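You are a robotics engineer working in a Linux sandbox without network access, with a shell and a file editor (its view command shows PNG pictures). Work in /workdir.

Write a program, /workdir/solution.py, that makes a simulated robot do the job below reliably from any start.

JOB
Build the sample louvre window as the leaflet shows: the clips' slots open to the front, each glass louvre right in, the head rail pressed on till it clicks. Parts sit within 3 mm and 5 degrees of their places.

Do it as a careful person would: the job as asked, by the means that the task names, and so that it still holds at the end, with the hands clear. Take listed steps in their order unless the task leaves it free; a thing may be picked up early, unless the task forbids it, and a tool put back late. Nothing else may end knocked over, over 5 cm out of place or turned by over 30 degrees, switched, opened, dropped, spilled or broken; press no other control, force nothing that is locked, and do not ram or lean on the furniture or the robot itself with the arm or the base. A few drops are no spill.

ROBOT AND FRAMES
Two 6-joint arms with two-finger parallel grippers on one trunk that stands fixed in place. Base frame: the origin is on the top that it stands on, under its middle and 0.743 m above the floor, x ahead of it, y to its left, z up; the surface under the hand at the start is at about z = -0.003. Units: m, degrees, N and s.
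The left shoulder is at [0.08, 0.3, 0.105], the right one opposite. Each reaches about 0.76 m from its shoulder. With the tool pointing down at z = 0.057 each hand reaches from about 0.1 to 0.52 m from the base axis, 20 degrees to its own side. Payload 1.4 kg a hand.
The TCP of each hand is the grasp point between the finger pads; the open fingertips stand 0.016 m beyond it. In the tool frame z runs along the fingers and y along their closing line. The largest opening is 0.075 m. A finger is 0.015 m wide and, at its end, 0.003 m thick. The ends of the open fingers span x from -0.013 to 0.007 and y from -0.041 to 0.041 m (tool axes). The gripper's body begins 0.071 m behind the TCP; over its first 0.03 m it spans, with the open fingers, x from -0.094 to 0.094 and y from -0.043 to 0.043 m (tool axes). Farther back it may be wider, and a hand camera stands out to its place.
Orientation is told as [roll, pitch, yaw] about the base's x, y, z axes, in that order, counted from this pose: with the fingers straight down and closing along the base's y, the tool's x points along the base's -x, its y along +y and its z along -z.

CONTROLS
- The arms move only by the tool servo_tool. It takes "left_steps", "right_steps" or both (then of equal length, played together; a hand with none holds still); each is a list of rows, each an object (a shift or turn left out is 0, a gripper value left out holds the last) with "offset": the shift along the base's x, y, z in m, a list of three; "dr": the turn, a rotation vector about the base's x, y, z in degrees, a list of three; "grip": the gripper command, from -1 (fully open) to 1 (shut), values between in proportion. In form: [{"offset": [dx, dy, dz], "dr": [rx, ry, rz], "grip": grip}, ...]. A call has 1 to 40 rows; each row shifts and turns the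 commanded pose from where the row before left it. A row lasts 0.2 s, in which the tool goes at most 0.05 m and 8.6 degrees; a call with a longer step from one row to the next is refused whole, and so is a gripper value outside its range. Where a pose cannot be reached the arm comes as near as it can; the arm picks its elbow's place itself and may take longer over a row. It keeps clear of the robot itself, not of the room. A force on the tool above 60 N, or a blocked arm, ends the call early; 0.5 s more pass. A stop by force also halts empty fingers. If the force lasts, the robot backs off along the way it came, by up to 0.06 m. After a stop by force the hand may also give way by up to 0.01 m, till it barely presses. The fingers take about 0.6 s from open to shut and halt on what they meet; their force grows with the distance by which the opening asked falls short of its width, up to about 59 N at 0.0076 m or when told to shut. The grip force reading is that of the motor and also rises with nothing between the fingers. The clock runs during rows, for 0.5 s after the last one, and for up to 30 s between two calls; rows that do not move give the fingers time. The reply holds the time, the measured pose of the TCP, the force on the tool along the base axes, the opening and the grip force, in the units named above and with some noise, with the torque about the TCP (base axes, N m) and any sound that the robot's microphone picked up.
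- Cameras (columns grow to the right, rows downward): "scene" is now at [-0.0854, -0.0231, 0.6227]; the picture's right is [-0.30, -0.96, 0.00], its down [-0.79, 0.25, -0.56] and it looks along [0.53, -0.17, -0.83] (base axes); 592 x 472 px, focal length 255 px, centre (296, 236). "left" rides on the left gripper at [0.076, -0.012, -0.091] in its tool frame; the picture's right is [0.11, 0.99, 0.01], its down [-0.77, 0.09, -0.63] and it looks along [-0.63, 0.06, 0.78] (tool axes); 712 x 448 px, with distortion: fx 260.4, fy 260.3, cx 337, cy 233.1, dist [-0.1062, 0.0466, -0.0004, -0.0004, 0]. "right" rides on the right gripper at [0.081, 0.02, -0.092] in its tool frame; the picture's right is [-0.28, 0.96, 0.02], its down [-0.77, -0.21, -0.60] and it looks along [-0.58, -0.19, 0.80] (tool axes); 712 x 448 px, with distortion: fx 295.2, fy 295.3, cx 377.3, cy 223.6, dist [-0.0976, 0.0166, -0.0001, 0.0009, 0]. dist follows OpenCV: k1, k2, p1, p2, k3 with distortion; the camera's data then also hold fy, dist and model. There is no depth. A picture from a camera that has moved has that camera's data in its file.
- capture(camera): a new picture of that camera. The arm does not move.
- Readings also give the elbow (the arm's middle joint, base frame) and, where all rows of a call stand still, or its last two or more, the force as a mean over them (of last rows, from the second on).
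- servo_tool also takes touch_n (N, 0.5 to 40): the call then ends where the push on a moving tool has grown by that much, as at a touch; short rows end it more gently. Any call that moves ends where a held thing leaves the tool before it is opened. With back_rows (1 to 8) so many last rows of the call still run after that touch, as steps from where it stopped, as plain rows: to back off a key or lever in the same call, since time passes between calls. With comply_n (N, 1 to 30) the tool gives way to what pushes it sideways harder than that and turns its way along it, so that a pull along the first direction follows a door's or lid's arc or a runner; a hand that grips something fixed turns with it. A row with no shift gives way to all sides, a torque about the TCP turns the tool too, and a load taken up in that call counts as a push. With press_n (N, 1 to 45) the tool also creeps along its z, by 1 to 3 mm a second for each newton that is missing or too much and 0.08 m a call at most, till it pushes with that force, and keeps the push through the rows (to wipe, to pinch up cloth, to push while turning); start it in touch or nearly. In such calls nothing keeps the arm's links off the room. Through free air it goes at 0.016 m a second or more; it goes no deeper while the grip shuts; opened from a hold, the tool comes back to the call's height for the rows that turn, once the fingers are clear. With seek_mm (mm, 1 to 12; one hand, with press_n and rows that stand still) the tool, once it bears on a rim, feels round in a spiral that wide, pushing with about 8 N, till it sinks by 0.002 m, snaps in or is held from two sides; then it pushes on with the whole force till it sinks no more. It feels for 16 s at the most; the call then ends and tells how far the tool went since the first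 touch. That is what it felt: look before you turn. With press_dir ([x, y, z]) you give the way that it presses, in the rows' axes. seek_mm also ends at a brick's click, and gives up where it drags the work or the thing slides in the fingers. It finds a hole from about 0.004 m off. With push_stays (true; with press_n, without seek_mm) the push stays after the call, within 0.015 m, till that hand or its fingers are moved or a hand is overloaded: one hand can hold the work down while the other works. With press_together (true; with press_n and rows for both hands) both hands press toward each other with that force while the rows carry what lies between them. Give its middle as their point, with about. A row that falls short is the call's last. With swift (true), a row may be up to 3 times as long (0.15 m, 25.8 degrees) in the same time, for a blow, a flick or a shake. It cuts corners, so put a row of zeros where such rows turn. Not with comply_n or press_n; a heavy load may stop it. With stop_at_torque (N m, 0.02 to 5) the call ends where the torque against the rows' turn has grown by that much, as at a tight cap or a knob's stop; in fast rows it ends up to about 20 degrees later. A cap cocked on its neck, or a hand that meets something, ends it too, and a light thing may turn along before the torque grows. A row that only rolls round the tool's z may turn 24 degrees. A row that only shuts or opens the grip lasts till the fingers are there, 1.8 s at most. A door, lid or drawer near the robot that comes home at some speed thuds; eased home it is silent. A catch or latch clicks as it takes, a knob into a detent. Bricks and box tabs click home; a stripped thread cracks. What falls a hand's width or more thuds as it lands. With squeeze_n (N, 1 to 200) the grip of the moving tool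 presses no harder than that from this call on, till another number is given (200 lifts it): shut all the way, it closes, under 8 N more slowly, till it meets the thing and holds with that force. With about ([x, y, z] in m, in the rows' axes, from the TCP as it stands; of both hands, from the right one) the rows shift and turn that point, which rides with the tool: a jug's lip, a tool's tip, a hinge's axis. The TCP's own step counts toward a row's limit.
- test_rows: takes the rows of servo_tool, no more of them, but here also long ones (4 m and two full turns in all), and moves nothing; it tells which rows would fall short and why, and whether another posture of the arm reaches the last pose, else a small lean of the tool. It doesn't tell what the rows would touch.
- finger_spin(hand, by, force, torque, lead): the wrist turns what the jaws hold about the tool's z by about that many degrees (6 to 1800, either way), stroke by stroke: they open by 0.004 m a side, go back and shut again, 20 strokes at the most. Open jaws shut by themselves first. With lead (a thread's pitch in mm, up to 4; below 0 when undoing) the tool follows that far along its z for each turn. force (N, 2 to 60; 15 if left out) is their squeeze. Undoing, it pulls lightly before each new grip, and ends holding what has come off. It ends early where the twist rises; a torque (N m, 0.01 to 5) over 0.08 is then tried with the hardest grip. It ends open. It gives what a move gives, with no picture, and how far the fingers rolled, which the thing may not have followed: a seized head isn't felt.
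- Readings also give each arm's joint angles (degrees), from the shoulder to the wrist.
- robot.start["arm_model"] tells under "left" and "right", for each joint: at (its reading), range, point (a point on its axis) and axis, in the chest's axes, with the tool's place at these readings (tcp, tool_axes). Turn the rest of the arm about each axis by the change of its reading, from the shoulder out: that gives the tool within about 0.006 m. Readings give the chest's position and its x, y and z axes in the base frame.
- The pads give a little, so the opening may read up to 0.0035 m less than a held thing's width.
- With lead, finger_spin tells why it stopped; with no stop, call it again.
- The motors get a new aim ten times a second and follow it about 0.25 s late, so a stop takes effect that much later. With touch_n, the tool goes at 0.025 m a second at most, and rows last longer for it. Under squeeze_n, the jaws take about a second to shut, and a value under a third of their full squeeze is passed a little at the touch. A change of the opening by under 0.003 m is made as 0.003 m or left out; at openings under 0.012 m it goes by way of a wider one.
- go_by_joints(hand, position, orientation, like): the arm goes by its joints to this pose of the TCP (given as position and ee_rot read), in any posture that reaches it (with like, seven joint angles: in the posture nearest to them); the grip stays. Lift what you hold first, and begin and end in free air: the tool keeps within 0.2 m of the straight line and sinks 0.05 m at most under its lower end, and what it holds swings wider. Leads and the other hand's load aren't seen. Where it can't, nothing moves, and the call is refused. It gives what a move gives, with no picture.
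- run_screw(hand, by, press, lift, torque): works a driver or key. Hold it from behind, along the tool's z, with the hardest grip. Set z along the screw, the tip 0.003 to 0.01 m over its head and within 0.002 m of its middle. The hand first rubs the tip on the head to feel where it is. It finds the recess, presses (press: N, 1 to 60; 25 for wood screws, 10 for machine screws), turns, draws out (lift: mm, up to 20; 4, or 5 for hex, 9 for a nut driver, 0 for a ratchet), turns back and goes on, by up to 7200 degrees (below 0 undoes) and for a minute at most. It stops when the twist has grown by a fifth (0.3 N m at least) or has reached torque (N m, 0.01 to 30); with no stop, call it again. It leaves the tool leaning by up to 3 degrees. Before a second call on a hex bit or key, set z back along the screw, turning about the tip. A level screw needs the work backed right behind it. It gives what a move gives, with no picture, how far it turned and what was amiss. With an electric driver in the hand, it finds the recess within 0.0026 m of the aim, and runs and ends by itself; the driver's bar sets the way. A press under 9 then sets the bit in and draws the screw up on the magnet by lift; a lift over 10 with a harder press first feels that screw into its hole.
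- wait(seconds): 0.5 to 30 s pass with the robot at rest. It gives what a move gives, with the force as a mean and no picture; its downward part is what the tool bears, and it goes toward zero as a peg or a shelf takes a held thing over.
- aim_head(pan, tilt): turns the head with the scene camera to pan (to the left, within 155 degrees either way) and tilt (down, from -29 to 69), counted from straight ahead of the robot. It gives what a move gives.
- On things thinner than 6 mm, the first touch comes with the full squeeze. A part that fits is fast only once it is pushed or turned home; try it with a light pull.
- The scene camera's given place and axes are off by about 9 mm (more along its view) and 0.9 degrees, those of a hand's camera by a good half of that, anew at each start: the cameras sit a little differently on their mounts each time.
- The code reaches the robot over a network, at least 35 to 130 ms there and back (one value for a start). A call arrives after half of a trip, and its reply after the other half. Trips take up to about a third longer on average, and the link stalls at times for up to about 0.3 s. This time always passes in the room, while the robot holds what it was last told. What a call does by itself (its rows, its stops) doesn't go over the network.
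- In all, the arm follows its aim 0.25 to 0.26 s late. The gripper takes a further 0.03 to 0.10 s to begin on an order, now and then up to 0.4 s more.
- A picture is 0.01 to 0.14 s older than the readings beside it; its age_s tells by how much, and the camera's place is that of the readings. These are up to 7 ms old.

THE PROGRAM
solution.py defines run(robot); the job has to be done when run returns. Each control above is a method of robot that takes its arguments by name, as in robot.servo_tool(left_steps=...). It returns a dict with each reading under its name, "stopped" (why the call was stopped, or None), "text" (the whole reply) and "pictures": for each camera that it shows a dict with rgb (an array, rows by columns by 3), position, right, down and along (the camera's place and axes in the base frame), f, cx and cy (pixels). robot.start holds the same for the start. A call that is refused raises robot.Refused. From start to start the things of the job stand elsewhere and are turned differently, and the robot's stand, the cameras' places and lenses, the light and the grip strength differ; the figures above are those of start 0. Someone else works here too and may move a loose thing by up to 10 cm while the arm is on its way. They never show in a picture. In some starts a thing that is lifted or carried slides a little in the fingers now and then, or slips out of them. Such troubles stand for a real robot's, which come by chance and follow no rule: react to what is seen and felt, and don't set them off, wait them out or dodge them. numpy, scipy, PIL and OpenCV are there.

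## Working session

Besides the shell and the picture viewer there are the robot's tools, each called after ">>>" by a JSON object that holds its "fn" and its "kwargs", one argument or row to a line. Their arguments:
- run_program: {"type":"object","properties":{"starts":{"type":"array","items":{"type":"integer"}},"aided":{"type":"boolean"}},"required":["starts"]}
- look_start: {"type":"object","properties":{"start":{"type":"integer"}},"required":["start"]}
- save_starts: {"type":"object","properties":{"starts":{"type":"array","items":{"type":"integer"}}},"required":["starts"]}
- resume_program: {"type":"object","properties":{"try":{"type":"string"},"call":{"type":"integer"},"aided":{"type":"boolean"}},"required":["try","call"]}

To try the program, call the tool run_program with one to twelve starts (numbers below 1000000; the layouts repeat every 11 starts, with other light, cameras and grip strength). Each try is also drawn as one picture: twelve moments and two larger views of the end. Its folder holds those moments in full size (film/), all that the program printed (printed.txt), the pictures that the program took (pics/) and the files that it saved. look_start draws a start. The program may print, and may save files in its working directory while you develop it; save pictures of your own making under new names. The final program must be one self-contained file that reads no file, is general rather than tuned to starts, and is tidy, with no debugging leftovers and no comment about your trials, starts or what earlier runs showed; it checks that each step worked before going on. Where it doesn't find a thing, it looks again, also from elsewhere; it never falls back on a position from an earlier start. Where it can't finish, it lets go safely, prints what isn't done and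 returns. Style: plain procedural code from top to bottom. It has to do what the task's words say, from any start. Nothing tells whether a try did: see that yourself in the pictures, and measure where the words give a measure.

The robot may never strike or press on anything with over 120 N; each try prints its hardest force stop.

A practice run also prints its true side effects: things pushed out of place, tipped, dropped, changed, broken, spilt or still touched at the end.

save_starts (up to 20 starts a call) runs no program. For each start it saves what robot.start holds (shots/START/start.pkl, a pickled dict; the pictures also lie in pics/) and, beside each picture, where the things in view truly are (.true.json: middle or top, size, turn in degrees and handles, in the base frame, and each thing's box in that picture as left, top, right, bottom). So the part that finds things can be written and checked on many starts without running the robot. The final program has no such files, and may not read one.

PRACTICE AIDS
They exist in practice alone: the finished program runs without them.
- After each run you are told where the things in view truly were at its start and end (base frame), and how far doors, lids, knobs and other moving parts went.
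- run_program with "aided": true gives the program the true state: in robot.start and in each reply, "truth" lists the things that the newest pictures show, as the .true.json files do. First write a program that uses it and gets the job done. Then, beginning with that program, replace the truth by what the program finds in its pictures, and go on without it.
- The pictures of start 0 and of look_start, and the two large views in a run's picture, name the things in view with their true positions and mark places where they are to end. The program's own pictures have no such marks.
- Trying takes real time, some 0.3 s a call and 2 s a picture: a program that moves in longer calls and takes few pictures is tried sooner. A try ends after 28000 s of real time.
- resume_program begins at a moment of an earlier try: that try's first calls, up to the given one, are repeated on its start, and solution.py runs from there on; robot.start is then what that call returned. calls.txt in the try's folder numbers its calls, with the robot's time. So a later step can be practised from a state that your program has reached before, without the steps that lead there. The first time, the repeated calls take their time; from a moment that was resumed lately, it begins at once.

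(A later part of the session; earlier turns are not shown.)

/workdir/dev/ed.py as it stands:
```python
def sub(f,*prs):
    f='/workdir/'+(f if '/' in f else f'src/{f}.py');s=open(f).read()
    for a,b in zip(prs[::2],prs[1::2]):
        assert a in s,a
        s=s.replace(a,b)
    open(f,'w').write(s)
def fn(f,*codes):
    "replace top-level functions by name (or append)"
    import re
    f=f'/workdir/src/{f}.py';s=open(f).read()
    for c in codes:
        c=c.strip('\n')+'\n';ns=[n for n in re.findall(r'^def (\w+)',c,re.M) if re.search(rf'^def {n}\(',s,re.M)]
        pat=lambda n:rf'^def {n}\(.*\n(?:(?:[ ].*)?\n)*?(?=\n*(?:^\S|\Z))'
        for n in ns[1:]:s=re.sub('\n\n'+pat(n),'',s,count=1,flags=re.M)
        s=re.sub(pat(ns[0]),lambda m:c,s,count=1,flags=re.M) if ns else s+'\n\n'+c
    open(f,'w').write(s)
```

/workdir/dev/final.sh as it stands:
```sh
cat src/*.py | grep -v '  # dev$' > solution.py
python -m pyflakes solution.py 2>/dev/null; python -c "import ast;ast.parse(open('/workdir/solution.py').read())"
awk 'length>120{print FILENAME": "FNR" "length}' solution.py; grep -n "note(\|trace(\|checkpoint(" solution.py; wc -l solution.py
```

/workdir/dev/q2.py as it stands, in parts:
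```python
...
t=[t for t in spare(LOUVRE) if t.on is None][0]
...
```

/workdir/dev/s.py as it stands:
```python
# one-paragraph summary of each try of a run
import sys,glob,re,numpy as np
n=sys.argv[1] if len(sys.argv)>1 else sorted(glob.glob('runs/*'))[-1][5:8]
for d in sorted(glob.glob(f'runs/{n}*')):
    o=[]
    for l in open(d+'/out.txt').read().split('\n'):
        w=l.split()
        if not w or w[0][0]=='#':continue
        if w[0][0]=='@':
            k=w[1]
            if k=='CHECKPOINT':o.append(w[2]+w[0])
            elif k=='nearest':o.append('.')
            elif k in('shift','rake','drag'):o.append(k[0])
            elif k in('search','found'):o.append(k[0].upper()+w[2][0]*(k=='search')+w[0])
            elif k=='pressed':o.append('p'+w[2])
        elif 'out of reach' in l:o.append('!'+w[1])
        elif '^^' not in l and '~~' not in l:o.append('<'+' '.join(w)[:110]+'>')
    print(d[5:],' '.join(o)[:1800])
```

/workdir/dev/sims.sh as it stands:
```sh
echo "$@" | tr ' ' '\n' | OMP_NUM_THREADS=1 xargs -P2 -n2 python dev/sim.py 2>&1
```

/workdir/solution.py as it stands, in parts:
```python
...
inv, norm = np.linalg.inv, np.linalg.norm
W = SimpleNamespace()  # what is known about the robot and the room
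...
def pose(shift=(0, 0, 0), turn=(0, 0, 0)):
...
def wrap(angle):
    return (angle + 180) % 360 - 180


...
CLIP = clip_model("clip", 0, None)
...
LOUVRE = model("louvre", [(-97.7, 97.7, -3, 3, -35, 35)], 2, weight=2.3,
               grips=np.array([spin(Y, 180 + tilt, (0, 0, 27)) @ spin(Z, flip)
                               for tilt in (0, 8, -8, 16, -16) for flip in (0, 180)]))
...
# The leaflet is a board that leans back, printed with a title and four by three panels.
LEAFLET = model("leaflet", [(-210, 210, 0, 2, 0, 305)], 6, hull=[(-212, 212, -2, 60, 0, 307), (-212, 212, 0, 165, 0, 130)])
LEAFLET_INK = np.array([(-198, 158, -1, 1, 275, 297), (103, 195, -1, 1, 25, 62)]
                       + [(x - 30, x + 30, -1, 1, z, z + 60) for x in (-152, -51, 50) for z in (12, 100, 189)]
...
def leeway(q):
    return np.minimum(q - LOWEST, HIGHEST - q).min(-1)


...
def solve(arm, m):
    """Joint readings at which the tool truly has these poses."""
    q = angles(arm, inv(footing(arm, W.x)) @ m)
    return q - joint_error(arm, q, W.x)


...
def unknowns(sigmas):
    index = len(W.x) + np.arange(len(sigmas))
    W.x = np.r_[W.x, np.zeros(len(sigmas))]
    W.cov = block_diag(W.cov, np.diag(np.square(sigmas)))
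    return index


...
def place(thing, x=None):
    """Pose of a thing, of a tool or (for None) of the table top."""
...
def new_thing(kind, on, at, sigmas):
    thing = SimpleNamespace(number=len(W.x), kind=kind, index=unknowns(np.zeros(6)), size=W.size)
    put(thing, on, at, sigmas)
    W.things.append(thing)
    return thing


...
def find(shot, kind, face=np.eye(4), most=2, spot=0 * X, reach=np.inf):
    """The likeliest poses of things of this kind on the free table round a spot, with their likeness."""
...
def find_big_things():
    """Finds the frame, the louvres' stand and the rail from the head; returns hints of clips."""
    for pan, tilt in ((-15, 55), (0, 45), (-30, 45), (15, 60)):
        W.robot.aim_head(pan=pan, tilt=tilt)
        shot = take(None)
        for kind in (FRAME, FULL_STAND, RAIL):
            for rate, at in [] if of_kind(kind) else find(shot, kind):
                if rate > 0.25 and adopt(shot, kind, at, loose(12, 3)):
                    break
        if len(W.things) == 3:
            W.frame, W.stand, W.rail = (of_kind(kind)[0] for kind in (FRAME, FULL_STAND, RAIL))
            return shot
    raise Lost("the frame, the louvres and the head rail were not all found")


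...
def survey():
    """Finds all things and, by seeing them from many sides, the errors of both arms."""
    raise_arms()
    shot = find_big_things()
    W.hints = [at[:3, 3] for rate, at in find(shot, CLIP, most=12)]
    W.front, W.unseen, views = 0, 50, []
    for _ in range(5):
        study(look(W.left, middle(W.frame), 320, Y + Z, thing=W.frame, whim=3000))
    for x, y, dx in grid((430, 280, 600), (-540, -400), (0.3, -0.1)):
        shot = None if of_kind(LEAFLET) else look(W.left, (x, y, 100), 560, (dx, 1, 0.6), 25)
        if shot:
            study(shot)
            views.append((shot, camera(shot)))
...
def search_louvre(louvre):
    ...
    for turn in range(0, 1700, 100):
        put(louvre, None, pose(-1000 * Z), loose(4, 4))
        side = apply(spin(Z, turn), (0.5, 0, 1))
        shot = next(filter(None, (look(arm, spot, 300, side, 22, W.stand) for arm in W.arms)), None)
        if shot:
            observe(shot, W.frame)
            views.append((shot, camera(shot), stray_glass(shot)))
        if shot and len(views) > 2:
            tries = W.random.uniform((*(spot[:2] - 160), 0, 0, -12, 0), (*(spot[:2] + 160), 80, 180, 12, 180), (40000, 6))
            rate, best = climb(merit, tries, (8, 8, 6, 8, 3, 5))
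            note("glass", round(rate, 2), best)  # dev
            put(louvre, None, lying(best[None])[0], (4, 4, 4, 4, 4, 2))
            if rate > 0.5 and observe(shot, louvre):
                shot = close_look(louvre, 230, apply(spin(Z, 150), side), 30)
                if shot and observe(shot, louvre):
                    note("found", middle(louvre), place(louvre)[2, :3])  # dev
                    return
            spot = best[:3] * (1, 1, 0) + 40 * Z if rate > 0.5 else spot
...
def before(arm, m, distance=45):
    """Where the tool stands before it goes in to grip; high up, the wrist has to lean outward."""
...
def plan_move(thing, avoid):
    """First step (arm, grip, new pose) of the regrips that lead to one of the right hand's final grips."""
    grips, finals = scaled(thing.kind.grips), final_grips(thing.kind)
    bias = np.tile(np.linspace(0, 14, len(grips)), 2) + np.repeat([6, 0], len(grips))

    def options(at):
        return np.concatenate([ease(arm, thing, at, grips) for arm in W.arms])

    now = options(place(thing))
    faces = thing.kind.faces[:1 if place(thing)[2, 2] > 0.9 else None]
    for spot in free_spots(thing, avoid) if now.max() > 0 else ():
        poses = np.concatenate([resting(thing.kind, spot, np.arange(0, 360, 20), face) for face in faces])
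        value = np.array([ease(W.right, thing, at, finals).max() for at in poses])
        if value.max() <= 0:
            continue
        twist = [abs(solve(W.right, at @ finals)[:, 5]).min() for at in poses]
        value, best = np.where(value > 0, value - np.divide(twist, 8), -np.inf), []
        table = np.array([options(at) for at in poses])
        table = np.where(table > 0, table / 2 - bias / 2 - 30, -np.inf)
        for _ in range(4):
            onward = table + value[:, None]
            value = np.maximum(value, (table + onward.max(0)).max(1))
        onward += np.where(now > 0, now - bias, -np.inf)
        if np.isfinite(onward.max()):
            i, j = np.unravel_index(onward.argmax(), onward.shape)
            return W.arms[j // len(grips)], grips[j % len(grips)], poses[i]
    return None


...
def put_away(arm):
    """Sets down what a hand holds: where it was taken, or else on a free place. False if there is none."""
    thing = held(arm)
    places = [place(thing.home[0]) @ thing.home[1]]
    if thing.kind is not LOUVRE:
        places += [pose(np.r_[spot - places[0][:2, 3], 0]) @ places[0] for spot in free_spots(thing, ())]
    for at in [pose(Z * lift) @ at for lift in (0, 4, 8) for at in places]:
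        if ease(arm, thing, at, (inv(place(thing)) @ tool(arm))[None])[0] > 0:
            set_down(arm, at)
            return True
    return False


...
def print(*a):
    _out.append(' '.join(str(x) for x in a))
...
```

```bash
cd /workdir; python dev/s.py | cut -c1-600; cat runs/059_start6*/out.txt | grep "!!" | sed 's/!! [0-9]*//' | sort | uniq -c
```

```text
059_start61 survey@47 s d frame@75 . L0@106 . R0@136 . G0@165 . L1@199 . R1@232 . G1@262 s . L2@305 s . R2@351 . G2@382 s . L3@425 s . R3@466 . G3@495 r Sh@504 F@508 . p12 <!! 541 ['snap']> p8 <The window is built.> <cpu 86 real 1669 calls 551>
059_start62 survey@46 s s d frame@86 . L0@118 . <!! 143 ['thud']> R0@146 . G0@176 . L1@207 s . R1@249 . G1@278 s . L2@322 s Sr@325 F@329 s . R2@372 . G2@402 s . L3@443 s . R3@488 . G3@516 s . p12 <!! 568 ['snap']> p8 <The window is built.> <cpu 108 real 1813 calls 578>
059_start63 survey@44 d frame@62 . L0@94 . R0@123 . G0@153 s . L1@199 s . R1@241 . G1@269 s . L2@313 s . R2@356 . G2@384 s . . L3@438 s . R3@482 . G3@517 r Sh@526 F@529 r Sh@538 F@546 . p12 <!! 585 ['snap']> p16 <The window is built.> <cpu 108 real 1755 calls 595>
059_start64 survey@63 s s d d frame@116 . L0@149 . R0@178 . G0@208 . L1@240 . R1@268 . G1@296 s . L2@338 s . R2@382 . G2@412 s . L3@453 r Sr@456 F@459 r Sr@469 F@472 r Sr@480 F@484 . R3@511 . G3@541 s . p12 <!! 597 ['snap']> p36 <The window is built.> <cpu 124 real 1904 calls 607>
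059_start65 survey@52 s d d frame@95 . L0@126 . <!! 151 ['thud']> R0@154 . G0@182 s . L1@228 s . R1@271 . G1@299 s . L2@345 s s . R2@403 . G2@432 s s . L3@486 r Sr@495 F@499 s s . R3@557 . G3@587 r Sh@597 F@600 s . p12 <!! 657 ['snap']> p40 <The window is built.> <cpu 126 real 1926 calls 667>
059_start66 survey@49 d frame@62 . L0@96 . <!! 127 ['thud']> R0@130 . G0@161 . L1@193 s . R1@237 . G1@267 s . L2@310 s . R2@352 . G2@381 s . L3@422 s . R3@463 . G3@493 . p12 <!! 527 ['snap']> p8 <The window is built.> <cpu 84 real 1631 calls 537>
      6    ['snap']
      3    ['thud']
```

```bash
cd /workdir && python - <<'EOF'
import sys,re;sys.path.insert(0,'dev')
from ed import *
sub('a','0, 305)], 6, hull=[','0, 305)], 6,\n                hull=[')
sub('e','''            tries = W.random.uniform((*(spot[:2] - 160), 0, 0, -12, 0), (*(spot[:2] + 160), 80, 180, 12, 180), (40000, 6))
''','''            tries = W.random.uniform((-160, -160, 0, 0, -12, 0), (160, 160, 80, 180, 12, 180), (40000, 6))
            tries[:, :2] += spot[:2]
''')
fn('g','''
def ways_round(part):
    """The turns after which a part is the same as before."""
    return pose(turn=[0 * Z, 180 * Z, 180 * X, 180 * Y][:4 if part.kind is LOUVRE else 2 if part is W.rail else 1])


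def face_outward(part, seat):
    """Of the ways round that a held part fits its seat, takes the easiest one for the arm."""
    ways = part.pose @ ways_round(part)
    part.pose = ways[leeway(solve(part.on, place(W.frame) @ seat @ inv(ways))).argmax()]
''')
sub('g','places = [place(thing.home[0]) @ thing.home[1]]','places = list(place(thing.home[0]) @ thing.home[1] @ ways_round(thing))')
sub('b','''    thing = SimpleNamespace(number=len(W.x), kind=kind, index=unknowns(np.zeros(6)), size=W.size)
''','''    thing = SimpleNamespace(kind=kind, index=unknowns(np.zeros(6)), size=W.size)
    thing.number = len(W.x) - 6  # dev
''')
EOF
timeout 300 sh dev/sims.sh 1 6 | cut -c1-200; sh dev/final.sh; python - <<'EOF'
import ast,re
s=open('/workdir/solution.py').read();t=ast.parse(s)
names=[n.name for n in t.body if isinstance(n,(ast.FunctionDef,ast.ClassDef))]+[x.id for n in t.body if isinstance(n,ast.Assign) for tg in n.targets for x in ast.walk(tg) if isinstance(x,ast.Name)]
print('unused',[n for n in names if len(re.findall(r'\b'+n+r'\b',s))<2],'dups',{n for n in names if names.count(n)>1})
for f in t.body:
    if isinstance(f,ast.FunctionDef):
        st={x.id for x in ast.walk(f) if isinstance(x,ast.Name) and isinstance(x.ctx,ast.Store)}|{a.arg for a in f.args.args};ld={x.id for x in ast.walk(f) if isinstance(x,ast.Name) and isinstance(x.ctx,ast.Load)}
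        if st-ld-{'_'}:print(f.name,st-ld-{'_'})
print([l.strip() for l in s.split('\n') if 'print(' in l or 'number' in l or 'open(' in l or 'truth' in l]);print(len(re.findall(r'\n\n\n\n',s)))
EOF
sed -n 30,84p solution.py
```

```text
1 ok {'rows': 2612, 'shift': 9, 'drag': 1, 'level': 4, 'rake': 1} 25 s
6 ok {'rows': 2341, 'shift': 4, 'drag': 1, 'level': 4, 'rake': 1} 12 s
2050 solution.py
unused ['wrap', 'run'] dups set()
survey {'rate'}
plan_move {'best'}
['print("Trying again:", trouble)', 'print("Still in the %s hand, for want of a safe place: a %s." % (arm.name, held(arm).kind.name))', 'print("While clearing the %s hand: %s." % (arm.name, trouble))', 'print("The window is built.")', 'print("The window is not finished: %s. Parts found but not fitted: %s." % (trouble, missing))']
0
# ------------------------------------------------------------------ geometry


def pose(shift=(0, 0, 0), turn=(0, 0, 0)):
    shift, turn = np.broadcast_arrays(shift, turn)
    m = np.zeros(shift.shape[:-1] + (4, 4))
    m[..., :3, :3] = Rotation.from_rotvec(np.radians(turn)).as_matrix()
    m[..., :3, 3] = shift
    m[..., 3, 3] = 1
    return m


def spin(axis, angle, shift=(0, 0, 0)):
    return pose(shift, np.multiply.outer(angle, axis))


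def turn_of(m):
    return Rotation.from_matrix(m[..., :3, :3].copy()).as_rotvec(degrees=True)


def apply(m, points):
    points = np.asarray(points, float)
    shift = m[..., :3, 3] if points.ndim == 1 else m[..., None, :3, 3]
    return points @ np.swapaxes(m[..., :3, :3], -1, -2) + shift


def plus(m, step):
    """Shifts a pose and turns it about its own origin."""
    out = pose(turn=step[..., 3:]) @ m
    out[..., :3, 3] = m[..., :3, 3] + step[..., :3]
    return out


def minus(a, b):
    return np.concatenate([(a - b)[..., :3, 3], turn_of(a @ inv(b))], -1)


def yaw_of(m):
    return np.degrees(np.arctan2(m[..., 1, 0], m[..., 0, 0]))


def wrap(angle):
    return (angle + 180) % 360 - 180


def grid(*axes):
    return np.stack(np.meshgrid(*axes, indexing="ij"), -1).reshape(-1, len(axes)).astype(float)


def box_distance(boxes, points):
    """Signed distance to the nearest of the boxes (x0, x1, y0, y1, z0, z1)."""
    d = np.maximum(boxes[:, ::2] - points[:, None], points[:, None] - boxes[:, 1::2])
    return (norm(np.maximum(d, 0), axis=2) + np.minimum(d.max(2), 0)).min(1)
```

```bash
cd /workdir && python - <<'EOF'
import sys,re;sys.path.insert(0,'dev')
from ed import *
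sub('a','''def wrap(angle):
    return (angle + 180) % 360 - 180


''','')
sub('e','for rate, at in find(shot, CLIP, most=12)','for _, at in find(shot, CLIP, most=12)','from the head; returns hints of clips.','from the head; returns the last picture.')
sub('f','value, best = np.where(value > 0, value - np.divide(twist, 8), -np.inf), []','value = np.where(value > 0, value - np.divide(twist, 8), -np.inf)')
EOF
grep -l "wrap(" dev/*.py | tr '\n' ' '; timeout 300 sh dev/sims.sh 2 | cut -c1-200; sh dev/final.sh; cp solution.py dev/final_060.py
```

```text
dev/v4.py    way [ 345.79 -135.  ] -129.0 -149.99999999999997 0
   drag 25
   shift left clip 122 right [  94.   -119.     11.62] [300.   0.] -140.0
   lower 0 [-0.01 -0.01  0.02  0.   -0.    0.  ]
   lower 4 [-0.01 -0.01  0.02  0.   -0.    0.  ]
   lower 8 [-0.05 -0.03  0.39  0.03 -0.05  0.  ]
   lower 12 [-0.05 -0.03  0.59  0.04 -0.07  0.  ]
   lower 16 [-0.01 -0.    0.   -0.    0.    0.  ]
   lower 20 [-0.01 -0.01 -0.   -0.    0.    0.  ]
   lower 24 [-0.01 -0.01 -0.   -0.    0.    0.  ]
   lower 28 [-0.01 -0.01 -0.01 -0.    0.    0.  ]
   lower 0 [ 0.02  0.    0.06 -0.07  0.12  0.01]
   lower 4 [-0. -0.  0.  0. -0.  0.]
   lower 8 [-0. -0.  0.  0. -0.  0.]
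   lower 12 [-0. -0.  0. -0.  0.  0.]
   lower 16 [-0. -0. -0. -0.  0.  0.]
   shift left clip 110 right [ 73.   110.    11.62] [120. 120.] -19.999999999999993
   lower 0 [-0.01 -0.01  0.02  0.   -0.    0.  ]
   lower 4 [-0.01 -0.01  0.02  0.   -0.    0.  ]
   lower 8 [-0.05 -0.03  0.38  0.03 -0.05  0.  ]
   lower 12 [-0.05 -0.03  0.59  0.04 -0.07  0.  ]
   lower 16 [-0.01 -0.    0.   -0.    0.    0.  ]
   lower 20 [-0.01 -0.01 -0.   -0.    0.    0.  ]
   lower 24 [-0.01 -0.01 -0.   -0.    0.    0.  ]
   lower 0 [ 0.02  0.01  0.07 -0.07  0.12  0.  ]
   lower 4 [-0.   -0.    0.01  0.   -0.    0.  ]
   lower 8 [-0. -0.  0.  0. -0.  0.]
   lower 12 [-0.01 -0.    0.    0.   -0.    0.  ]
   lower 16 [-0.01 -0.    0.   -0.    0.    0.  ]
   shift left clip 86 right [ 571.   -282.     11.62] [ 500. -340.] 100.0
   lower 0 [-0.01 -0.01  0.02  0.   -0.    0.  ]
   lower 4 [-0.01 -0.01  0.02  0.   -0.    0.  ]
   lower 8 [-0.05 -0.03  0.41  0.03 -0.05  0.  ]
   lower 12 [-0.05 -0.03  0.57  0.04 -0.07  0.  ]
   lower 16 [-0.01 -0.    0.   -0.    0.    0.  ]
   lower 0 [ 0.02  0.01  0.07 -0.07  0.12  0.  ]
   lower 4 [-0.01 -0.    0.01  0.   -0.    0.  ]
   lower 8 [-0.01 -0.    0.    0.   -0.    0.  ]
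   lower 12 [-0.01 -0.    0.    0.   -0.    0.  ]
   lower 16 [-0.01 -0.    0.    0.   -0.    0.  ]
   lower 0 [-0.01 -0.01  0.02  0.   -0.    0.  ]
   lower 4 [-0.01 -0.01  0.02  0.   -0.    0.  ]
   shift right clip 116 right [ 452.   -237.     11.62] [ 440. -240.] 19.999999999999996
   lower 0 [ 0.01  0.01  0.06 -0.07  0.12  0.  ]
   lower 4 [-0. -0.  0.  0. -0.  0.]
   shift head rail 134 right [ 647.   -128.      4.92] [ 580. -260.] 180.0
   pressed 4 [ 0.7 -0.2  0.1] [ 0.  0.  0. -0.  0.  0.]
2 ok {'rows': 2269, 'drag': 1, 'shift': 5, 'level': 4} 13 s
2046 solution.py
```

>>> {"fn": "run_program", "kwargs": {
  "starts": [67,68,69,70,71,72,73,74,75,76,77,78]
}}

```text
start 67: the program ran to its end; ended at 1045 s after 582 calls; force stops 0; side effects: none; picture: runs/060_start67/film.png
truly, at the start (base frame, m): louvre frame middle [0.349, -0.213, 0.093], turned 141.0 degrees; left blade clip middle [0.62, -0.27, 0.017], turned 45.0 degrees; right blade clip middle [0.699, -0.33, 0.017], turned -64.0 degrees; glass louvre middle [0.239, 0.205, 0.039], turned 141.0 degrees; left blade clip middle [0.352, 0.044, 0.017], turned -70.0 degrees; right blade clip middle [0.211, 0.011, 0.017], turned 125.0 degrees; glass louvre middle [0.217, 0.177, 0.039], turned 141.0 degrees; left blade clip middle [0.541, -0.288, 0.017], turned -176.0 degrees; right blade clip middle [0.205, -0.112, 0.017], turned 156.0 degrees; glass louvre middle [0.195, 0.15, 0.039], turned 141.0 degrees; left blade clip middle [0.105, -0.019, 0.017], turned 157.0 degrees; right blade clip middle [0.627, -0.396, 0.017], turned 139.0 degrees; glass louvre middle [0.173, 0.122, 0.039], turned 141.0 degrees; head rail middle [0.737, -0.149, 0.01], turned -73.0 degrees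; blade stand middle [0.206, 0.163, 0.011], turned 141.0 degrees; leaflet middle [0.493, -0.552, 0.142], turned 141.0 degrees
truly, at the end (base frame, m): louvre frame middle [0.349, -0.142, 0.093], turned -152.0 degrees; left blade clip middle [0.434, -0.097, 0.158], turned -151.0 degrees; right blade clip middle [0.265, -0.188, 0.158], turned -154.0 degrees; glass louvre middle [0.343, -0.131, 0.089], turned -152.0 degrees; left blade clip middle [0.434, -0.097, 0.121], turned -152.0 degrees; right blade clip middle [0.265, -0.188, 0.121], turned -152.0 degrees; glass louvre middle [0.344, -0.13, 0.052], turned -152.0 degrees; left blade clip middle [0.434, -0.097, 0.047], turned -152.0 degrees; right blade clip middle [0.265, -0.188, 0.084], turned -152.0 degrees; glass louvre middle [0.344, -0.13, 0.126], turned -152.0 degrees; left blade clip middle [0.434, -0.097, 0.084], turned -150.0 degrees; right blade clip middle [0.265, -0.187, 0.047], turned -152.0 degrees; glass louvre middle [0.343, -0.13, 0.163], turned -152.0 degrees; head rail middle [0.349, -0.142, 0.19], turned -152.0 degrees; blade stand middle [0.206, 0.163, 0.011], turned 141.0 degrees; leaflet middle [0.494, -0.554, 0.142], turned 141.0 degrees
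The window is built.

start 68: the program ran to its end; ended at 953 s after 534 calls; force stops 0; side effects: none; picture: runs/060_start68/film.png
truly, at the start (base frame, m): louvre frame middle [0.31, -0.101, 0.092], turned -129.0 degrees; left blade clip middle [0.571, -0.282, 0.017], turned 13.0 degrees; right blade clip middle [0.197, 0.025, 0.017], turned -53.0 degrees; glass louvre middle [0.305, 0.206, 0.038], turned 124.0 degrees; left blade clip middle [0.63, -0.231, 0.017], turned 149.0 degrees; right blade clip middle [0.568, -0.392, 0.017], turned 120.0 degrees; glass louvre middle [0.276, 0.186, 0.038], turned 124.0 degrees; left blade clip middle [0.073, 0.11, 0.017], turned 137.0 degrees; right blade clip middle [0.452, -0.237, 0.017], turned -34.0 degrees; glass louvre middle [0.247, 0.167, 0.038], turned 124.0 degrees; left blade clip middle [0.094, -0.119, 0.017], turned -121.0 degrees; right blade clip middle [0.128, 0.022, 0.017], turned 159.0 degrees; glass louvre middle [0.218, 0.147, 0.038], turned 124.0 degrees; head rail middle [0.647, -0.128, 0.01], turned 154.0 degrees; blade stand middle [0.262, 0.177, 0.01], turned 124.0 degrees; leaflet middle [0.524, -0.554, 0.121], turned 150.0 degrees
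truly, at the end (base frame, m): louvre frame middle [0.347, -0.143, 0.092], turned -148.0 degrees; left blade clip middle [0.428, -0.093, 0.12], turned -148.0 degrees; right blade clip middle [0.267, -0.194, 0.12], turned -148.0 degrees; glass louvre middle [0.34, -0.132, 0.162], turned 32.0 degrees; left blade clip middle [0.428, -0.093, 0.156], turned -146.0 degrees; right blade clip middle [0.267, -0.194, 0.046], turned -148.0 degrees; glass louvre middle [0.341, -0.131, 0.125], turned 32.0 degrees; left blade clip middle [0.428, -0.092, 0.083], turned -148.0 degrees; right blade clip middle [0.267, -0.194, 0.156], turned -148.0 degrees; glass louvre middle [0.341, -0.131, 0.088], turned 32.0 degrees; left blade clip middle [0.428, -0.093, 0.046], turned -147.0 degrees; right blade clip middle [0.267, -0.194, 0.083], turned -149.0 degrees; glass louvre middle [0.339, -0.132, 0.051], turned 32.0 degrees; head rail middle [0.347, -0.143, 0.188], turned -148.0 degrees; blade stand middle [0.261, 0.176, 0.01], turned 124.0 degrees; leaflet middle [0.524, -0.554, 0.121], turned 150.0 degrees
The window is built.

start 69: the program ran to its end; ended at 1207 s after 636 calls; force stops 0; side effects: none; picture: runs/060_start69/film.png
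truly, at the start (base frame, m): louvre frame middle [0.484, -0.154, 0.101], turned 48.0 degrees; left blade clip middle [0.679, -0.245, 0.013], turned 29.0 degrees; right blade clip middle [0.696, -0.39, 0.013], turned 84.0 degrees; glass louvre middle [0.367, 0.176, 0.038], turned 149.0 degrees; left blade clip middle [0.363, -0.044, 0.013], turned -173.0 degrees; right blade clip middle [0.603, -0.192, 0.013], turned -36.0 degrees; glass louvre middle [0.346, 0.141, 0.038], turned 149.0 degrees; left blade clip middle [0.115, -0.09, 0.013], turned 148.0 degrees; right blade clip middle [0.225, -0.051, 0.013], turned 123.0 degrees; glass louvre middle [0.324, 0.106, 0.038], turned 149.0 degrees; left blade clip middle [0.166, 0.038, 0.013], turned 21.0 degrees; right blade clip middle [0.567, -0.297, 0.013], turned 10.0 degrees; glass louvre middle [0.303, 0.071, 0.038], turned 149.0 degrees; head rail middle [0.743, -0.197, 0.006], turned 145.0 degrees; blade stand middle [0.335, 0.123, 0.006], turned 149.0 degrees; leaflet middle [0.531, -0.508, 0.116], turned 156.0 degrees
truly, at the end (base frame, m): louvre frame middle [0.329, -0.154, 0.101], turned -154.0 degrees; left blade clip middle [0.429, -0.106, 0.177], turned -154.0 degrees; right blade clip middle [0.23, -0.204, 0.177], turned -155.0 degrees; glass louvre middle [0.322, -0.14, 0.183], turned -154.0 degrees; left blade clip middle [0.43, -0.105, 0.048], turned -154.0 degrees; right blade clip middle [0.23, -0.204, 0.134], turned -154.0 degrees; glass louvre middle [0.322, -0.14, 0.14], turned -154.0 degrees; left blade clip middle [0.43, -0.105, 0.091], turned -154.0 degrees; right blade clip middle [0.23, -0.204, 0.091], turned -154.0 degrees; glass louvre middle [0.324, -0.14, 0.097], turned -154.0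 degrees; left blade clip middle [0.429, -0.105, 0.134], turned -154.0 degrees; right blade clip middle [0.23, -0.204, 0.048], turned -154.0 degrees; glass louvre middle [0.324, -0.14, 0.054], turned -154.0 degrees; head rail middle [0.329, -0.154, 0.214], turned -154.0 degrees; blade stand middle [0.335, 0.123, 0.006], turned 149.0 degrees; leaflet middle [0.531, -0.508, 0.116], turned 156.0 degrees
The window is built.

start 70: the program ran to its end; ended at 1116 s after 599 calls; force stops 0; side effects: none; picture: runs/060_start70/film.png
truly, at the start (base frame, m): louvre frame middle [0.426, -0.136, 0.106], turned -148.0 degrees; left blade clip middle [0.116, -0.092, 0.02], turned -83.0 degrees; right blade clip middle [0.424, -0.289, 0.02], turned 97.0 degrees; glass louvre middle [0.33, 0.216, 0.045], turned 124.0 degrees; left blade clip middle [0.198, 0.036, 0.02], turned -73.0 degrees; right blade clip middle [0.489, -0.412, 0.02], turned -38.0 degrees; glass louvre middle [0.297, 0.193, 0.045], turned 124.0 degrees; left blade clip middle [0.238, -0.051, 0.02], turned -46.0 degrees; right blade clip middle [0.584, -0.377, 0.02], turned -58.0 degrees; glass louvre middle [0.264, 0.17, 0.045], turned 124.0 degrees; left blade clip middle [0.366, -0.002, 0.02], turned 127.0 degrees; right blade clip middle [0.544, -0.475, 0.02], turned -73.0 degrees; glass louvre middle [0.23, 0.147, 0.045], turned 124.0 degrees; head rail middle [0.661, -0.315, 0.012], turned 97.0 degrees; blade stand middle [0.28, 0.181, 0.013], turned 124.0 degrees; leaflet middle [0.378, -0.553, 0.131], turned 125.0 degrees
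truly, at the end (base frame, m): louvre frame middle [0.347, -0.167, 0.106], turned -154.0 degrees; left blade clip middle [0.447, -0.12, 0.096], turned -154.0 degrees; right blade clip middle [0.249, -0.215, 0.054], turned -154.0 degrees; glass louvre middle [0.341, -0.153, 0.187], turned -154.0 degrees; left blade clip middle [0.446, -0.12, 0.054], turned -154.0 degrees; right blade clip middle [0.249, -0.214, 0.096], turned -154.0 degrees; glass louvre middle [0.342, -0.152, 0.144], turned -155.0 degrees; left blade clip middle [0.447, -0.12, 0.139], turned -154.0 degrees; right blade clip middle [0.249, -0.215, 0.181], turned -155.0 degrees; glass louvre middle [0.342, -0.152, 0.102], turned -154.0 degrees; left blade clip middle [0.446, -0.12, 0.181], turned -154.0 degrees; right blade clip middle [0.249, -0.214, 0.139], turned -155.0 degrees; glass louvre middle [0.341, -0.153, 0.06], turned -154.0 degrees; head rail middle [0.347, -0.167, 0.217], turned 26.0 degrees; blade stand middle [0.28, 0.181, 0.013], turned 124.0 degrees; leaflet middle [0.378, -0.553, 0.131], turned 125.0 degrees
The window is built.

start 71: the program ran to its end; ended at 1053 s after 577 calls; force stops 0; side effects: none; picture: runs/060_start71/film.png
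truly, at the start (base frame, m): louvre frame middle [0.34, -0.15, 0.085], turned 165.0 degrees; left blade clip middle [0.572, -0.242, 0.009], turned 176.0 degrees; right blade clip middle [0.659, -0.22, 0.009], turned -13.0 degrees; glass louvre middle [0.339, 0.203, 0.031], turned 130.0 degrees; left blade clip middle [0.189, 0.036, 0.009], turned 6.0 degrees; right blade clip middle [0.145, 0.106, 0.009], turned 147.0 degrees; glass louvre middle [0.312, 0.18, 0.031], turned 130.0 degrees; left blade clip middle [0.677, -0.297, 0.009], turned -71.0 degrees; right blade clip middle [0.514, -0.371, 0.009], turned -67.0 degrees; glass louvre middle [0.285, 0.157, 0.031], turned 130.0 degrees; left blade clip middle [0.122, -0.087, 0.009], turned -59.0 degrees; right blade clip middle [0.133, -0.028, 0.009], turned 90.0 degrees; glass louvre middle [0.258, 0.135, 0.031], turned 130.0 degrees; head rail middle [0.682, -0.065, 0.003], turned 153.0 degrees; blade stand middle [0.298, 0.169, 0.003], turned 130.0 degrees; leaflet middle [0.446, -0.549, 0.118], turned 143.0 degrees
truly, at the end (base frame, m): louvre frame middle [0.346, -0.146, 0.085], turned -151.0 degrees; left blade clip middle [0.43, -0.099, 0.039], turned -151.0 degrees; right blade clip middle [0.263, -0.192, 0.15], turned -152.0 degrees; glass louvre middle [0.341, -0.133, 0.155], turned -151.0 degrees; left blade clip middle [0.431, -0.099, 0.113], turned -151.0 degrees; right blade clip middle [0.263, -0.192, 0.076], turned -151.0 degrees; glass louvre middle [0.341, -0.133, 0.118], turned -151.0 degrees; left blade clip middle [0.431, -0.099, 0.15], turned -151.0 degrees; right blade clip middle [0.263, -0.192, 0.113], turned -152.0 degrees; glass louvre middle [0.341, -0.133, 0.081], turned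 -151.0 degrees; left blade clip middle [0.431, -0.099, 0.076], turned -151.0 degrees; right blade clip middle [0.263, -0.192, 0.039], turned -152.0 degrees; glass louvre middle [0.34, -0.133, 0.044], turned -151.0 degrees; head rail middle [0.346, -0.146, 0.182], turned 29.0 degrees; blade stand middle [0.298, 0.169, 0.003], turned 130.0 degrees; leaflet middle [0.446, -0.549, 0.118], turned 143.0 degrees
The window is built.

start 72: the program ran to its end; ended at 1065 s after 591 calls; force stops 0; side effects: none; picture: runs/060_start72/film.png
truly, at the start (base frame, m): louvre frame middle [0.376, -0.174, 0.092], turned -160.0 degrees; left blade clip middle [0.561, -0.319, 0.013], turned 125.0 degrees; right blade clip middle [0.23, -0.11, 0.013], turned 132.0 degrees; glass louvre middle [0.323, 0.215, 0.036], turned 136.0 degrees; left blade clip middle [0.145, -0.129, 0.013], turned -83.0 degrees; right blade clip middle [0.488, -0.472, 0.013], turned 99.0 degrees; glass louvre middle [0.297, 0.188, 0.036], turned 136.0 degrees; left blade clip middle [0.127, -0.046, 0.013], turned -104.0 degrees; right blade clip middle [0.623, -0.405, 0.013], turned -46.0 degrees; glass louvre middle [0.271, 0.161, 0.036], turned 136.0 degrees; left blade clip middle [0.223, 0.024, 0.013], turned 152.0 degrees; right blade clip middle [0.479, -0.405, 0.013], turned -46.0 degrees; glass louvre middle [0.245, 0.135, 0.036], turned 136.0 degrees; head rail middle [0.663, -0.294, 0.006], turned 120.0 degrees; leaflet middle [0.378, -0.605, 0.124], turned 135.0 degrees; blade stand middle [0.284, 0.175, 0.006], turned 136.0 degrees
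truly, at the end (base frame, m): louvre frame middle [0.367, -0.138, 0.092], turned -151.0 degrees; left blade clip middle [0.455, -0.089, 0.044], turned -151.0 degrees; right blade clip middle [0.279, -0.188, 0.083], turned -151.0 degrees; glass louvre middle [0.36, -0.126, 0.166], turned -151.0 degrees; left blade clip middle [0.455, -0.089, 0.083], turned -151.0 degrees; right blade clip middle [0.279, -0.187, 0.044], turned -151.0 degrees; glass louvre middle [0.361, -0.125, 0.127], turned -151.0 degrees; left blade clip middle [0.455, -0.089, 0.161], turned -151.0 degrees; right blade clip middle [0.279, -0.187, 0.161], turned -152.0 degrees; glass louvre middle [0.361, -0.125, 0.089], turned -151.0 degrees; left blade clip middle [0.455, -0.089, 0.122], turned -151.0 degrees; right blade clip middle [0.279, -0.188, 0.122], turned -151.0 degrees; glass louvre middle [0.361, -0.125, 0.05], turned -151.0 degrees; head rail middle [0.367, -0.138, 0.194], turned -151.0 degrees; blade stand middle [0.284, 0.175, 0.006], turned 136.0 degrees; leaflet middle [0.378, -0.605, 0.124], turned 135.0 degrees
Trying again: the right clip or the frame is out of place
The window is built.

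start 73: the program ran to its end; ended at 1291 s after 692 calls; force stops 0; side effects: none; picture: runs/060_start73/film.png
truly, at the start (base frame, m): louvre frame middle [0.442, -0.13, 0.108], turned -134.0 degrees; left blade clip middle [0.526, -0.267, 0.021], turned 68.0 degrees; right blade clip middle [0.267, -0.16, 0.021], turned 174.0 degrees; glass louvre middle [0.308, 0.221, 0.046], turned 141.0 degrees; left blade clip middle [0.657, -0.392, 0.021], turned 129.0 degrees; right blade clip middle [0.548, -0.378, 0.021], turned -124.0 degrees; glass louvre middle [0.282, 0.189, 0.046], turned 141.0 degrees; left blade clip middle [0.348, -0.082, 0.021], turned -56.0 degrees; right blade clip middle [0.598, -0.311, 0.021], turned -42.0 degrees; glass louvre middle [0.256, 0.158, 0.046], turned 141.0 degrees; left blade clip middle [0.265, 0.017, 0.021], turned -48.0 degrees; right blade clip middle [0.174, -0.023, 0.021], turned 135.0 degrees; glass louvre middle [0.231, 0.126, 0.046], turned 141.0 degrees; head rail middle [0.71, -0.16, 0.013], turned 177.0 degrees; blade stand middle [0.269, 0.174, 0.014], turned 141.0 degrees; leaflet middle [0.415, -0.509, 0.128], turned 133.0 degrees
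truly, at the end (base frame, m): louvre frame middle [0.313, -0.133, 0.108], turned -147.0 degrees; left blade clip middle [0.407, -0.074, 0.184], turned -147.0 degrees; right blade clip middle [0.22, -0.193, 0.055], turned -147.0 degrees; glass louvre middle [0.306, -0.119, 0.19], turned 33.0 degrees; left blade clip middle [0.407, -0.074, 0.098], turned -147.0 degrees; right blade clip middle [0.219, -0.194, 0.184], turned -147.0 degrees; glass louvre middle [0.306, -0.12, 0.147], turned 33.0 degrees; left blade clip middle [0.407, -0.073, 0.055], turned -147.0 degrees; right blade clip middle [0.221, -0.193, 0.141], turned -147.0 degrees; glass louvre middle [0.541, -0.428, 0.003], turned 144.0 degrees; left blade clip middle [0.407, -0.074, 0.141], turned -147.0 degrees; right blade clip middle [0.22, -0.194, 0.098], turned -147.0 degrees; glass louvre middle [0.306, -0.119, 0.061], turned -147.0 degrees; head rail middle [0.313, -0.133, 0.221], turned -147.0 degrees; blade stand middle [0.269, 0.174, 0.014], turned 141.0 degrees; leaflet middle [0.415, -0.512, 0.128], turned 133.0 degrees
The window is built.

start 74: the program ran to its end; ended at 1246 s after 616 calls; force stops 0; side effects: none; picture: runs/060_start74/film.png
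truly, at the start (base frame, m): louvre frame middle [0.423, -0.032, 0.093], turned -107.0 degrees; left blade clip middle [0.493, -0.299, 0.016], turned 116.0 degrees; right blade clip middle [0.112, -0.078, 0.016], turned 112.0 degrees; glass louvre middle [0.257, 0.225, 0.038], turned 126.0 degrees; left blade clip middle [0.336, 0.094, 0.016], turned -19.0 degrees; right blade clip middle [0.575, -0.398, 0.016], turned -39.0 degrees; glass louvre middle [0.228, 0.204, 0.038], turned 126.0 degrees; left blade clip middle [0.129, 0.109, 0.016], turned -28.0 degrees; right blade clip middle [0.176, -0.123, 0.016], turned -159.0 degrees; glass louvre middle [0.198, 0.183, 0.038], turned 126.0 degrees; left blade clip middle [0.612, -0.275, 0.016], turned 152.0 degrees; right blade clip middle [0.523, -0.243, 0.016], turned -29.0 degrees; glass louvre middle [0.169, 0.162, 0.038], turned 126.0 degrees; head rail middle [0.712, -0.199, 0.009], turned 121.0 degrees; blade stand middle [0.213, 0.194, 0.009], turned 126.0 degrees; leaflet middle [0.449, -0.53, 0.122], turned 142.0 degrees
truly, at the end (base frame, m): louvre frame middle [0.383, -0.138, 0.093], turned -154.0 degrees; right blade clip middle [0.295, -0.181, 0.084], turned -155.0 degrees; glass louvre middle [0.378, -0.125, 0.052], turned -154.0 degrees; left blade clip middle [0.471, -0.095, 0.16], turned -154.0 degrees; right blade clip middle [0.295, -0.181, 0.16], turned -156.0 degrees; glass louvre middle [0.378, -0.125, 0.089], turned -154.0 degrees; right blade clip middle [0.295, -0.181, 0.046], turned -154.0 degrees; glass louvre middle [0.378, -0.125, 0.127], turned -154.0 degrees; right blade clip middle [0.295, -0.181, 0.122], turned -155.0 degrees; glass louvre middle [0.378, -0.125, 0.165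], turned -154.0 degrees; head rail middle [0.514, -0.214, 0.011], turned 70.0 degrees; blade stand middle [0.213, 0.194, 0.009], turned 126.0 degrees; leaflet middle [0.449, -0.53, 0.122], turned 142.0 degrees
The window is not finished: the head rail is not to be found. Parts found but not fitted: ['head rail'].

start 75: the program ran to its end; ended at 1107 s after 600 calls; force stops 0; side effects: none; picture: runs/060_start75/film.png
truly, at the start (base frame, m): louvre frame middle [0.399, -0.141, 0.087], turned 71.0 degrees; left blade clip middle [0.586, -0.157, 0.012], turned 168.0 degrees; right blade clip middle [0.209, -0.006, 0.012], turned 146.0 degrees; glass louvre middle [0.274, 0.23, 0.034], turned 144.0 degrees; left blade clip middle [0.149, 0.048, 0.012], turned 148.0 degrees; right blade clip middle [0.772, -0.285, 0.012], turned 159.0 degrees; glass louvre middle [0.253, 0.201, 0.034], turned 144.0 degrees; left blade clip middle [0.224, -0.122, 0.012], turned 132.0 degrees; right blade clip middle [0.672, -0.31, 0.012], turned 130.0 degrees; glass louvre middle [0.232, 0.173, 0.034], turned 144.0 degrees; left blade clip middle [0.325, -0.032, 0.012], turned 135.0 degrees; right blade clip middle [0.556, -0.361, 0.012], turned 145.0 degrees; glass louvre middle [0.212, 0.144, 0.034], turned 144.0 degrees; head rail middle [0.711, -0.089, 0.006], turned 158.0 degrees; leaflet middle [0.453, -0.487, 0.123], turned 143.0 degrees; blade stand middle [0.243, 0.187, 0.006], turned 144.0 degrees
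truly, at the end (base frame, m): louvre frame middle [0.349, -0.114, 0.087], turned -153.0 degrees; left blade clip middle [0.434, -0.071, 0.152], turned -153.0 degrees; right blade clip middle [0.265, -0.158, 0.079], turned -153.0 degrees; glass louvre middle [0.344, -0.102, 0.157], turned -153.0 degrees; left blade clip middle [0.435, -0.071, 0.115], turned -153.0 degrees; right blade clip middle [0.265, -0.158, 0.152], turned -154.0 degrees; glass louvre middle [0.344, -0.101, 0.121], turned -153.0 degrees; left blade clip middle [0.434, -0.071, 0.079], turned -152.0 degrees; right blade clip middle [0.265, -0.157, 0.115], turned -153.0 degrees; glass louvre middle [0.344, -0.101, 0.047], turned -153.0 degrees; left blade clip middle [0.435, -0.071, 0.042], turned -153.0 degrees; right blade clip middle [0.265, -0.157, 0.042], turned -153.0 degrees; glass louvre middle [0.343, -0.102, 0.084], turned -153.0 degrees; head rail middle [0.349, -0.114, 0.184], turned -153.0 degrees; blade stand middle [0.242, 0.187, 0.006], turned 144.0 degrees; leaflet middle [0.453, -0.487, 0.123], turned 143.0 degrees
The window is built.

start 76: the program ran to its end; ended at 1238 s after 660 calls; force stops 0; side effects: none; picture: runs/060_start76/film.png
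truly, at the start (base frame, m): louvre frame middle [0.426, -0.134, 0.099], turned 63.0 degrees; left blade clip middle [0.666, -0.35, 0.016], turned -27.0 degrees; right blade clip middle [0.703, -0.272, 0.016], turned -43.0 degrees; glass louvre middle [0.374, 0.205, 0.039], turned 157.0 degrees; left blade clip middle [0.243, 0.011, 0.016], turned -24.0 degrees; right blade clip middle [0.178, 0.122, 0.016], turned 0.0 degrees; glass louvre middle [0.359, 0.169, 0.039], turned 157.0 degrees; left blade clip middle [0.064, -0.09, 0.016], turned 166.0 degrees; right blade clip middle [0.626, -0.221, 0.016], turned 28.0 degrees; glass louvre middle [0.343, 0.133, 0.039], turned 157.0 degrees; left blade clip middle [0.249, -0.111, 0.016], turned -171.0 degrees; right blade clip middle [0.565, -0.303, 0.016], turned 152.0 degrees; glass louvre middle [0.328, 0.097, 0.039], turned 157.0 degrees; head rail middle [0.751, -0.153, 0.008], turned 112.0 degrees; blade stand middle [0.351, 0.151, 0.009], turned 157.0 degrees; leaflet middle [0.568, -0.527, 0.127], turned 134.0 degrees
truly, at the end (base frame, m): louvre frame middle [0.335, -0.15, 0.099], turned -151.0 degrees; left blade clip middle [0.428, -0.099, 0.171], turned -151.0 degrees; right blade clip middle [0.242, -0.201, 0.171], turned -153.0 degrees; glass louvre middle [0.329, -0.136, 0.177], turned -151.0 degrees; left blade clip middle [0.428, -0.099, 0.13], turned -151.0 degrees; right blade clip middle [0.242, -0.201, 0.089], turned -153.0 degrees; glass louvre middle [0.328, -0.137, 0.136], turned -151.0 degrees; left blade clip middle [0.428, -0.099, 0.089], turned -151.0 degrees; right blade clip middle [0.242, -0.201, 0.13], turned -153.0 degrees; glass louvre middle [0.329, -0.136, 0.095], turned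 -151.0 degrees; left blade clip middle [0.428, -0.099, 0.049], turned -151.0 degrees; right blade clip middle [0.242, -0.201, 0.049], turned -151.0 degrees; glass louvre middle [0.328, -0.136, 0.054], turned -151.0 degrees; head rail middle [0.335, -0.15, 0.206], turned 29.0 degrees; blade stand middle [0.351, 0.151, 0.009], turned 157.0 degrees
The window is built.

start 77: the simulator could not run this start; take another

start 78: the program ran to its end; ended at 1176 s after 638 calls; force stops 0; side effects: none; picture: runs/060_start78/film.png
truly, at the start (base frame, m): louvre frame middle [0.349, -0.213, 0.093], turned 141.0 degrees; left blade clip middle [0.62, -0.27, 0.017], turned 45.0 degrees; right blade clip middle [0.699, -0.33, 0.017], turned -64.0 degrees; glass louvre middle [0.239, 0.205, 0.039], turned 141.0 degrees; left blade clip middle [0.352, 0.044, 0.017], turned -70.0 degrees; right blade clip middle [0.211, 0.011, 0.017], turned 125.0 degrees; glass louvre middle [0.217, 0.177, 0.039], turned 141.0 degrees; left blade clip middle [0.541, -0.288, 0.017], turned -176.0 degrees; right blade clip middle [0.205, -0.112, 0.017], turned 156.0 degrees; glass louvre middle [0.195, 0.15, 0.039], turned 141.0 degrees; left blade clip middle [0.105, -0.019, 0.017], turned 157.0 degrees; right blade clip middle [0.627, -0.396, 0.017], turned 139.0 degrees; glass louvre middle [0.173, 0.122, 0.039], turned 141.0 degrees; head rail middle [0.737, -0.149, 0.01], turned -73.0 degrees; blade stand middle [0.206, 0.163, 0.011], turned 141.0 degrees; leaflet middle [0.493, -0.552, 0.142], turned 141.0 degrees
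truly, at the end (base frame, m): louvre frame middle [0.391, -0.151, 0.093], turned -155.0 degrees; left blade clip middle [0.479, -0.111, 0.158], turned -155.0 degrees; right blade clip middle [0.304, -0.192, 0.158], turned -155.0 degrees; glass louvre middle [0.387, -0.138, 0.089], turned -155.0 degrees; left blade clip middle [0.479, -0.111, 0.121], turned -155.0 degrees; right blade clip middle [0.305, -0.191, 0.121], turned -155.0 degrees; glass louvre middle [0.386, -0.138, 0.052], turned -155.0 degrees; left blade clip middle [0.478, -0.111, 0.047], turned -155.0 degrees; right blade clip middle [0.304, -0.191, 0.084], turned -155.0 degrees; glass louvre middle [0.387, -0.138, 0.126], turned -155.0 degrees; left blade clip middle [0.479, -0.111, 0.084], turned -155.0 degrees; right blade clip middle [0.304, -0.191, 0.047], turned -155.0 degrees; glass louvre middle [0.387, -0.139, 0.163], turned -155.0 degrees; head rail middle [0.391, -0.151, 0.19], turned -155.0 degrees; blade stand middle [0.206, 0.163, 0.011], turned 141.0 degrees; leaflet middle [0.493, -0.552, 0.142], turned 141.0 degrees
Trying again: the left clip or the frame is out of place
The window is built.
```

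```bash
cd /workdir && ls runs/060_start73 runs/060_start73/film | tr '\n' ' '; ls runs/060_start73/pics/*.png | wc -l; head -c 300 runs/060_start73/pics/200*.json; ls runs/060_start73/pics/*.png | sed 's/.*\///; s/_\(.\).*/\1/' | tr '\n' ' ' | cut -c1-900
```

```text
runs/060_start73: calls.txt film film.png pics printed.txt solution.py  runs/060_start73/film: 00_0s.png 01_33s.png 02_76s.png 03_137s.png 04_218s.png 05_306s.png 06_420s.png 07_587s.png 08_763s.png 09_938s.png 10_1103s.png 11_1291s.png 251
000l 000r 000s 008s 011l 014l 017l 020l 023l 026l 028l 031l 034l 038r 041r 043r 046r 049r 053r 056r 059r 064r 070r 073r 078r 082r 086r 089r 094r 098r 099l 100r 103s 105r 109r 112r 114r 119r 122r 127r 130l 131r 132l 134r 135l 139r 140l 151l 156r 160r 164l 165r 166l 168r 169l 172r 173l 181l 185l 190l 193r 194l 195r 197l 198r 203l 204r 206l 207r 212r 216r 221r 224l 225r 226l 229r 230l 234r 235l 245l 250r 255r 257r 262r 265r 270r 273l 274r 275l 277r 278l 282r 283l 291l 295l 302l 305l 306r 308l 309r 314l 315r 319l 320r 322l 323r 327l 328r 330l 331r 333l 334r 341l 342r 345l 346r 348l 349r 355l 356r 358l 359r 364r 367r 370r 372l 373r 376s 378l 380l 382l 384r 387r 392r 395r 397r 401r 404r 408r 410r 416r 419r 423r 426l 427r 428l 430r 431l 435r 436l 445l 449r 450l 451r 453r 455r 458s 460r 462r 464r 466r 468r 470r 473r 478r 480r 485r 488r 492r 495l 496r 497l 499r 500l 504r 505l 512l 516l 520l 523r head: cannot open 'runs/060_start73/pics/200*.json' for reading: No such file or directory
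```

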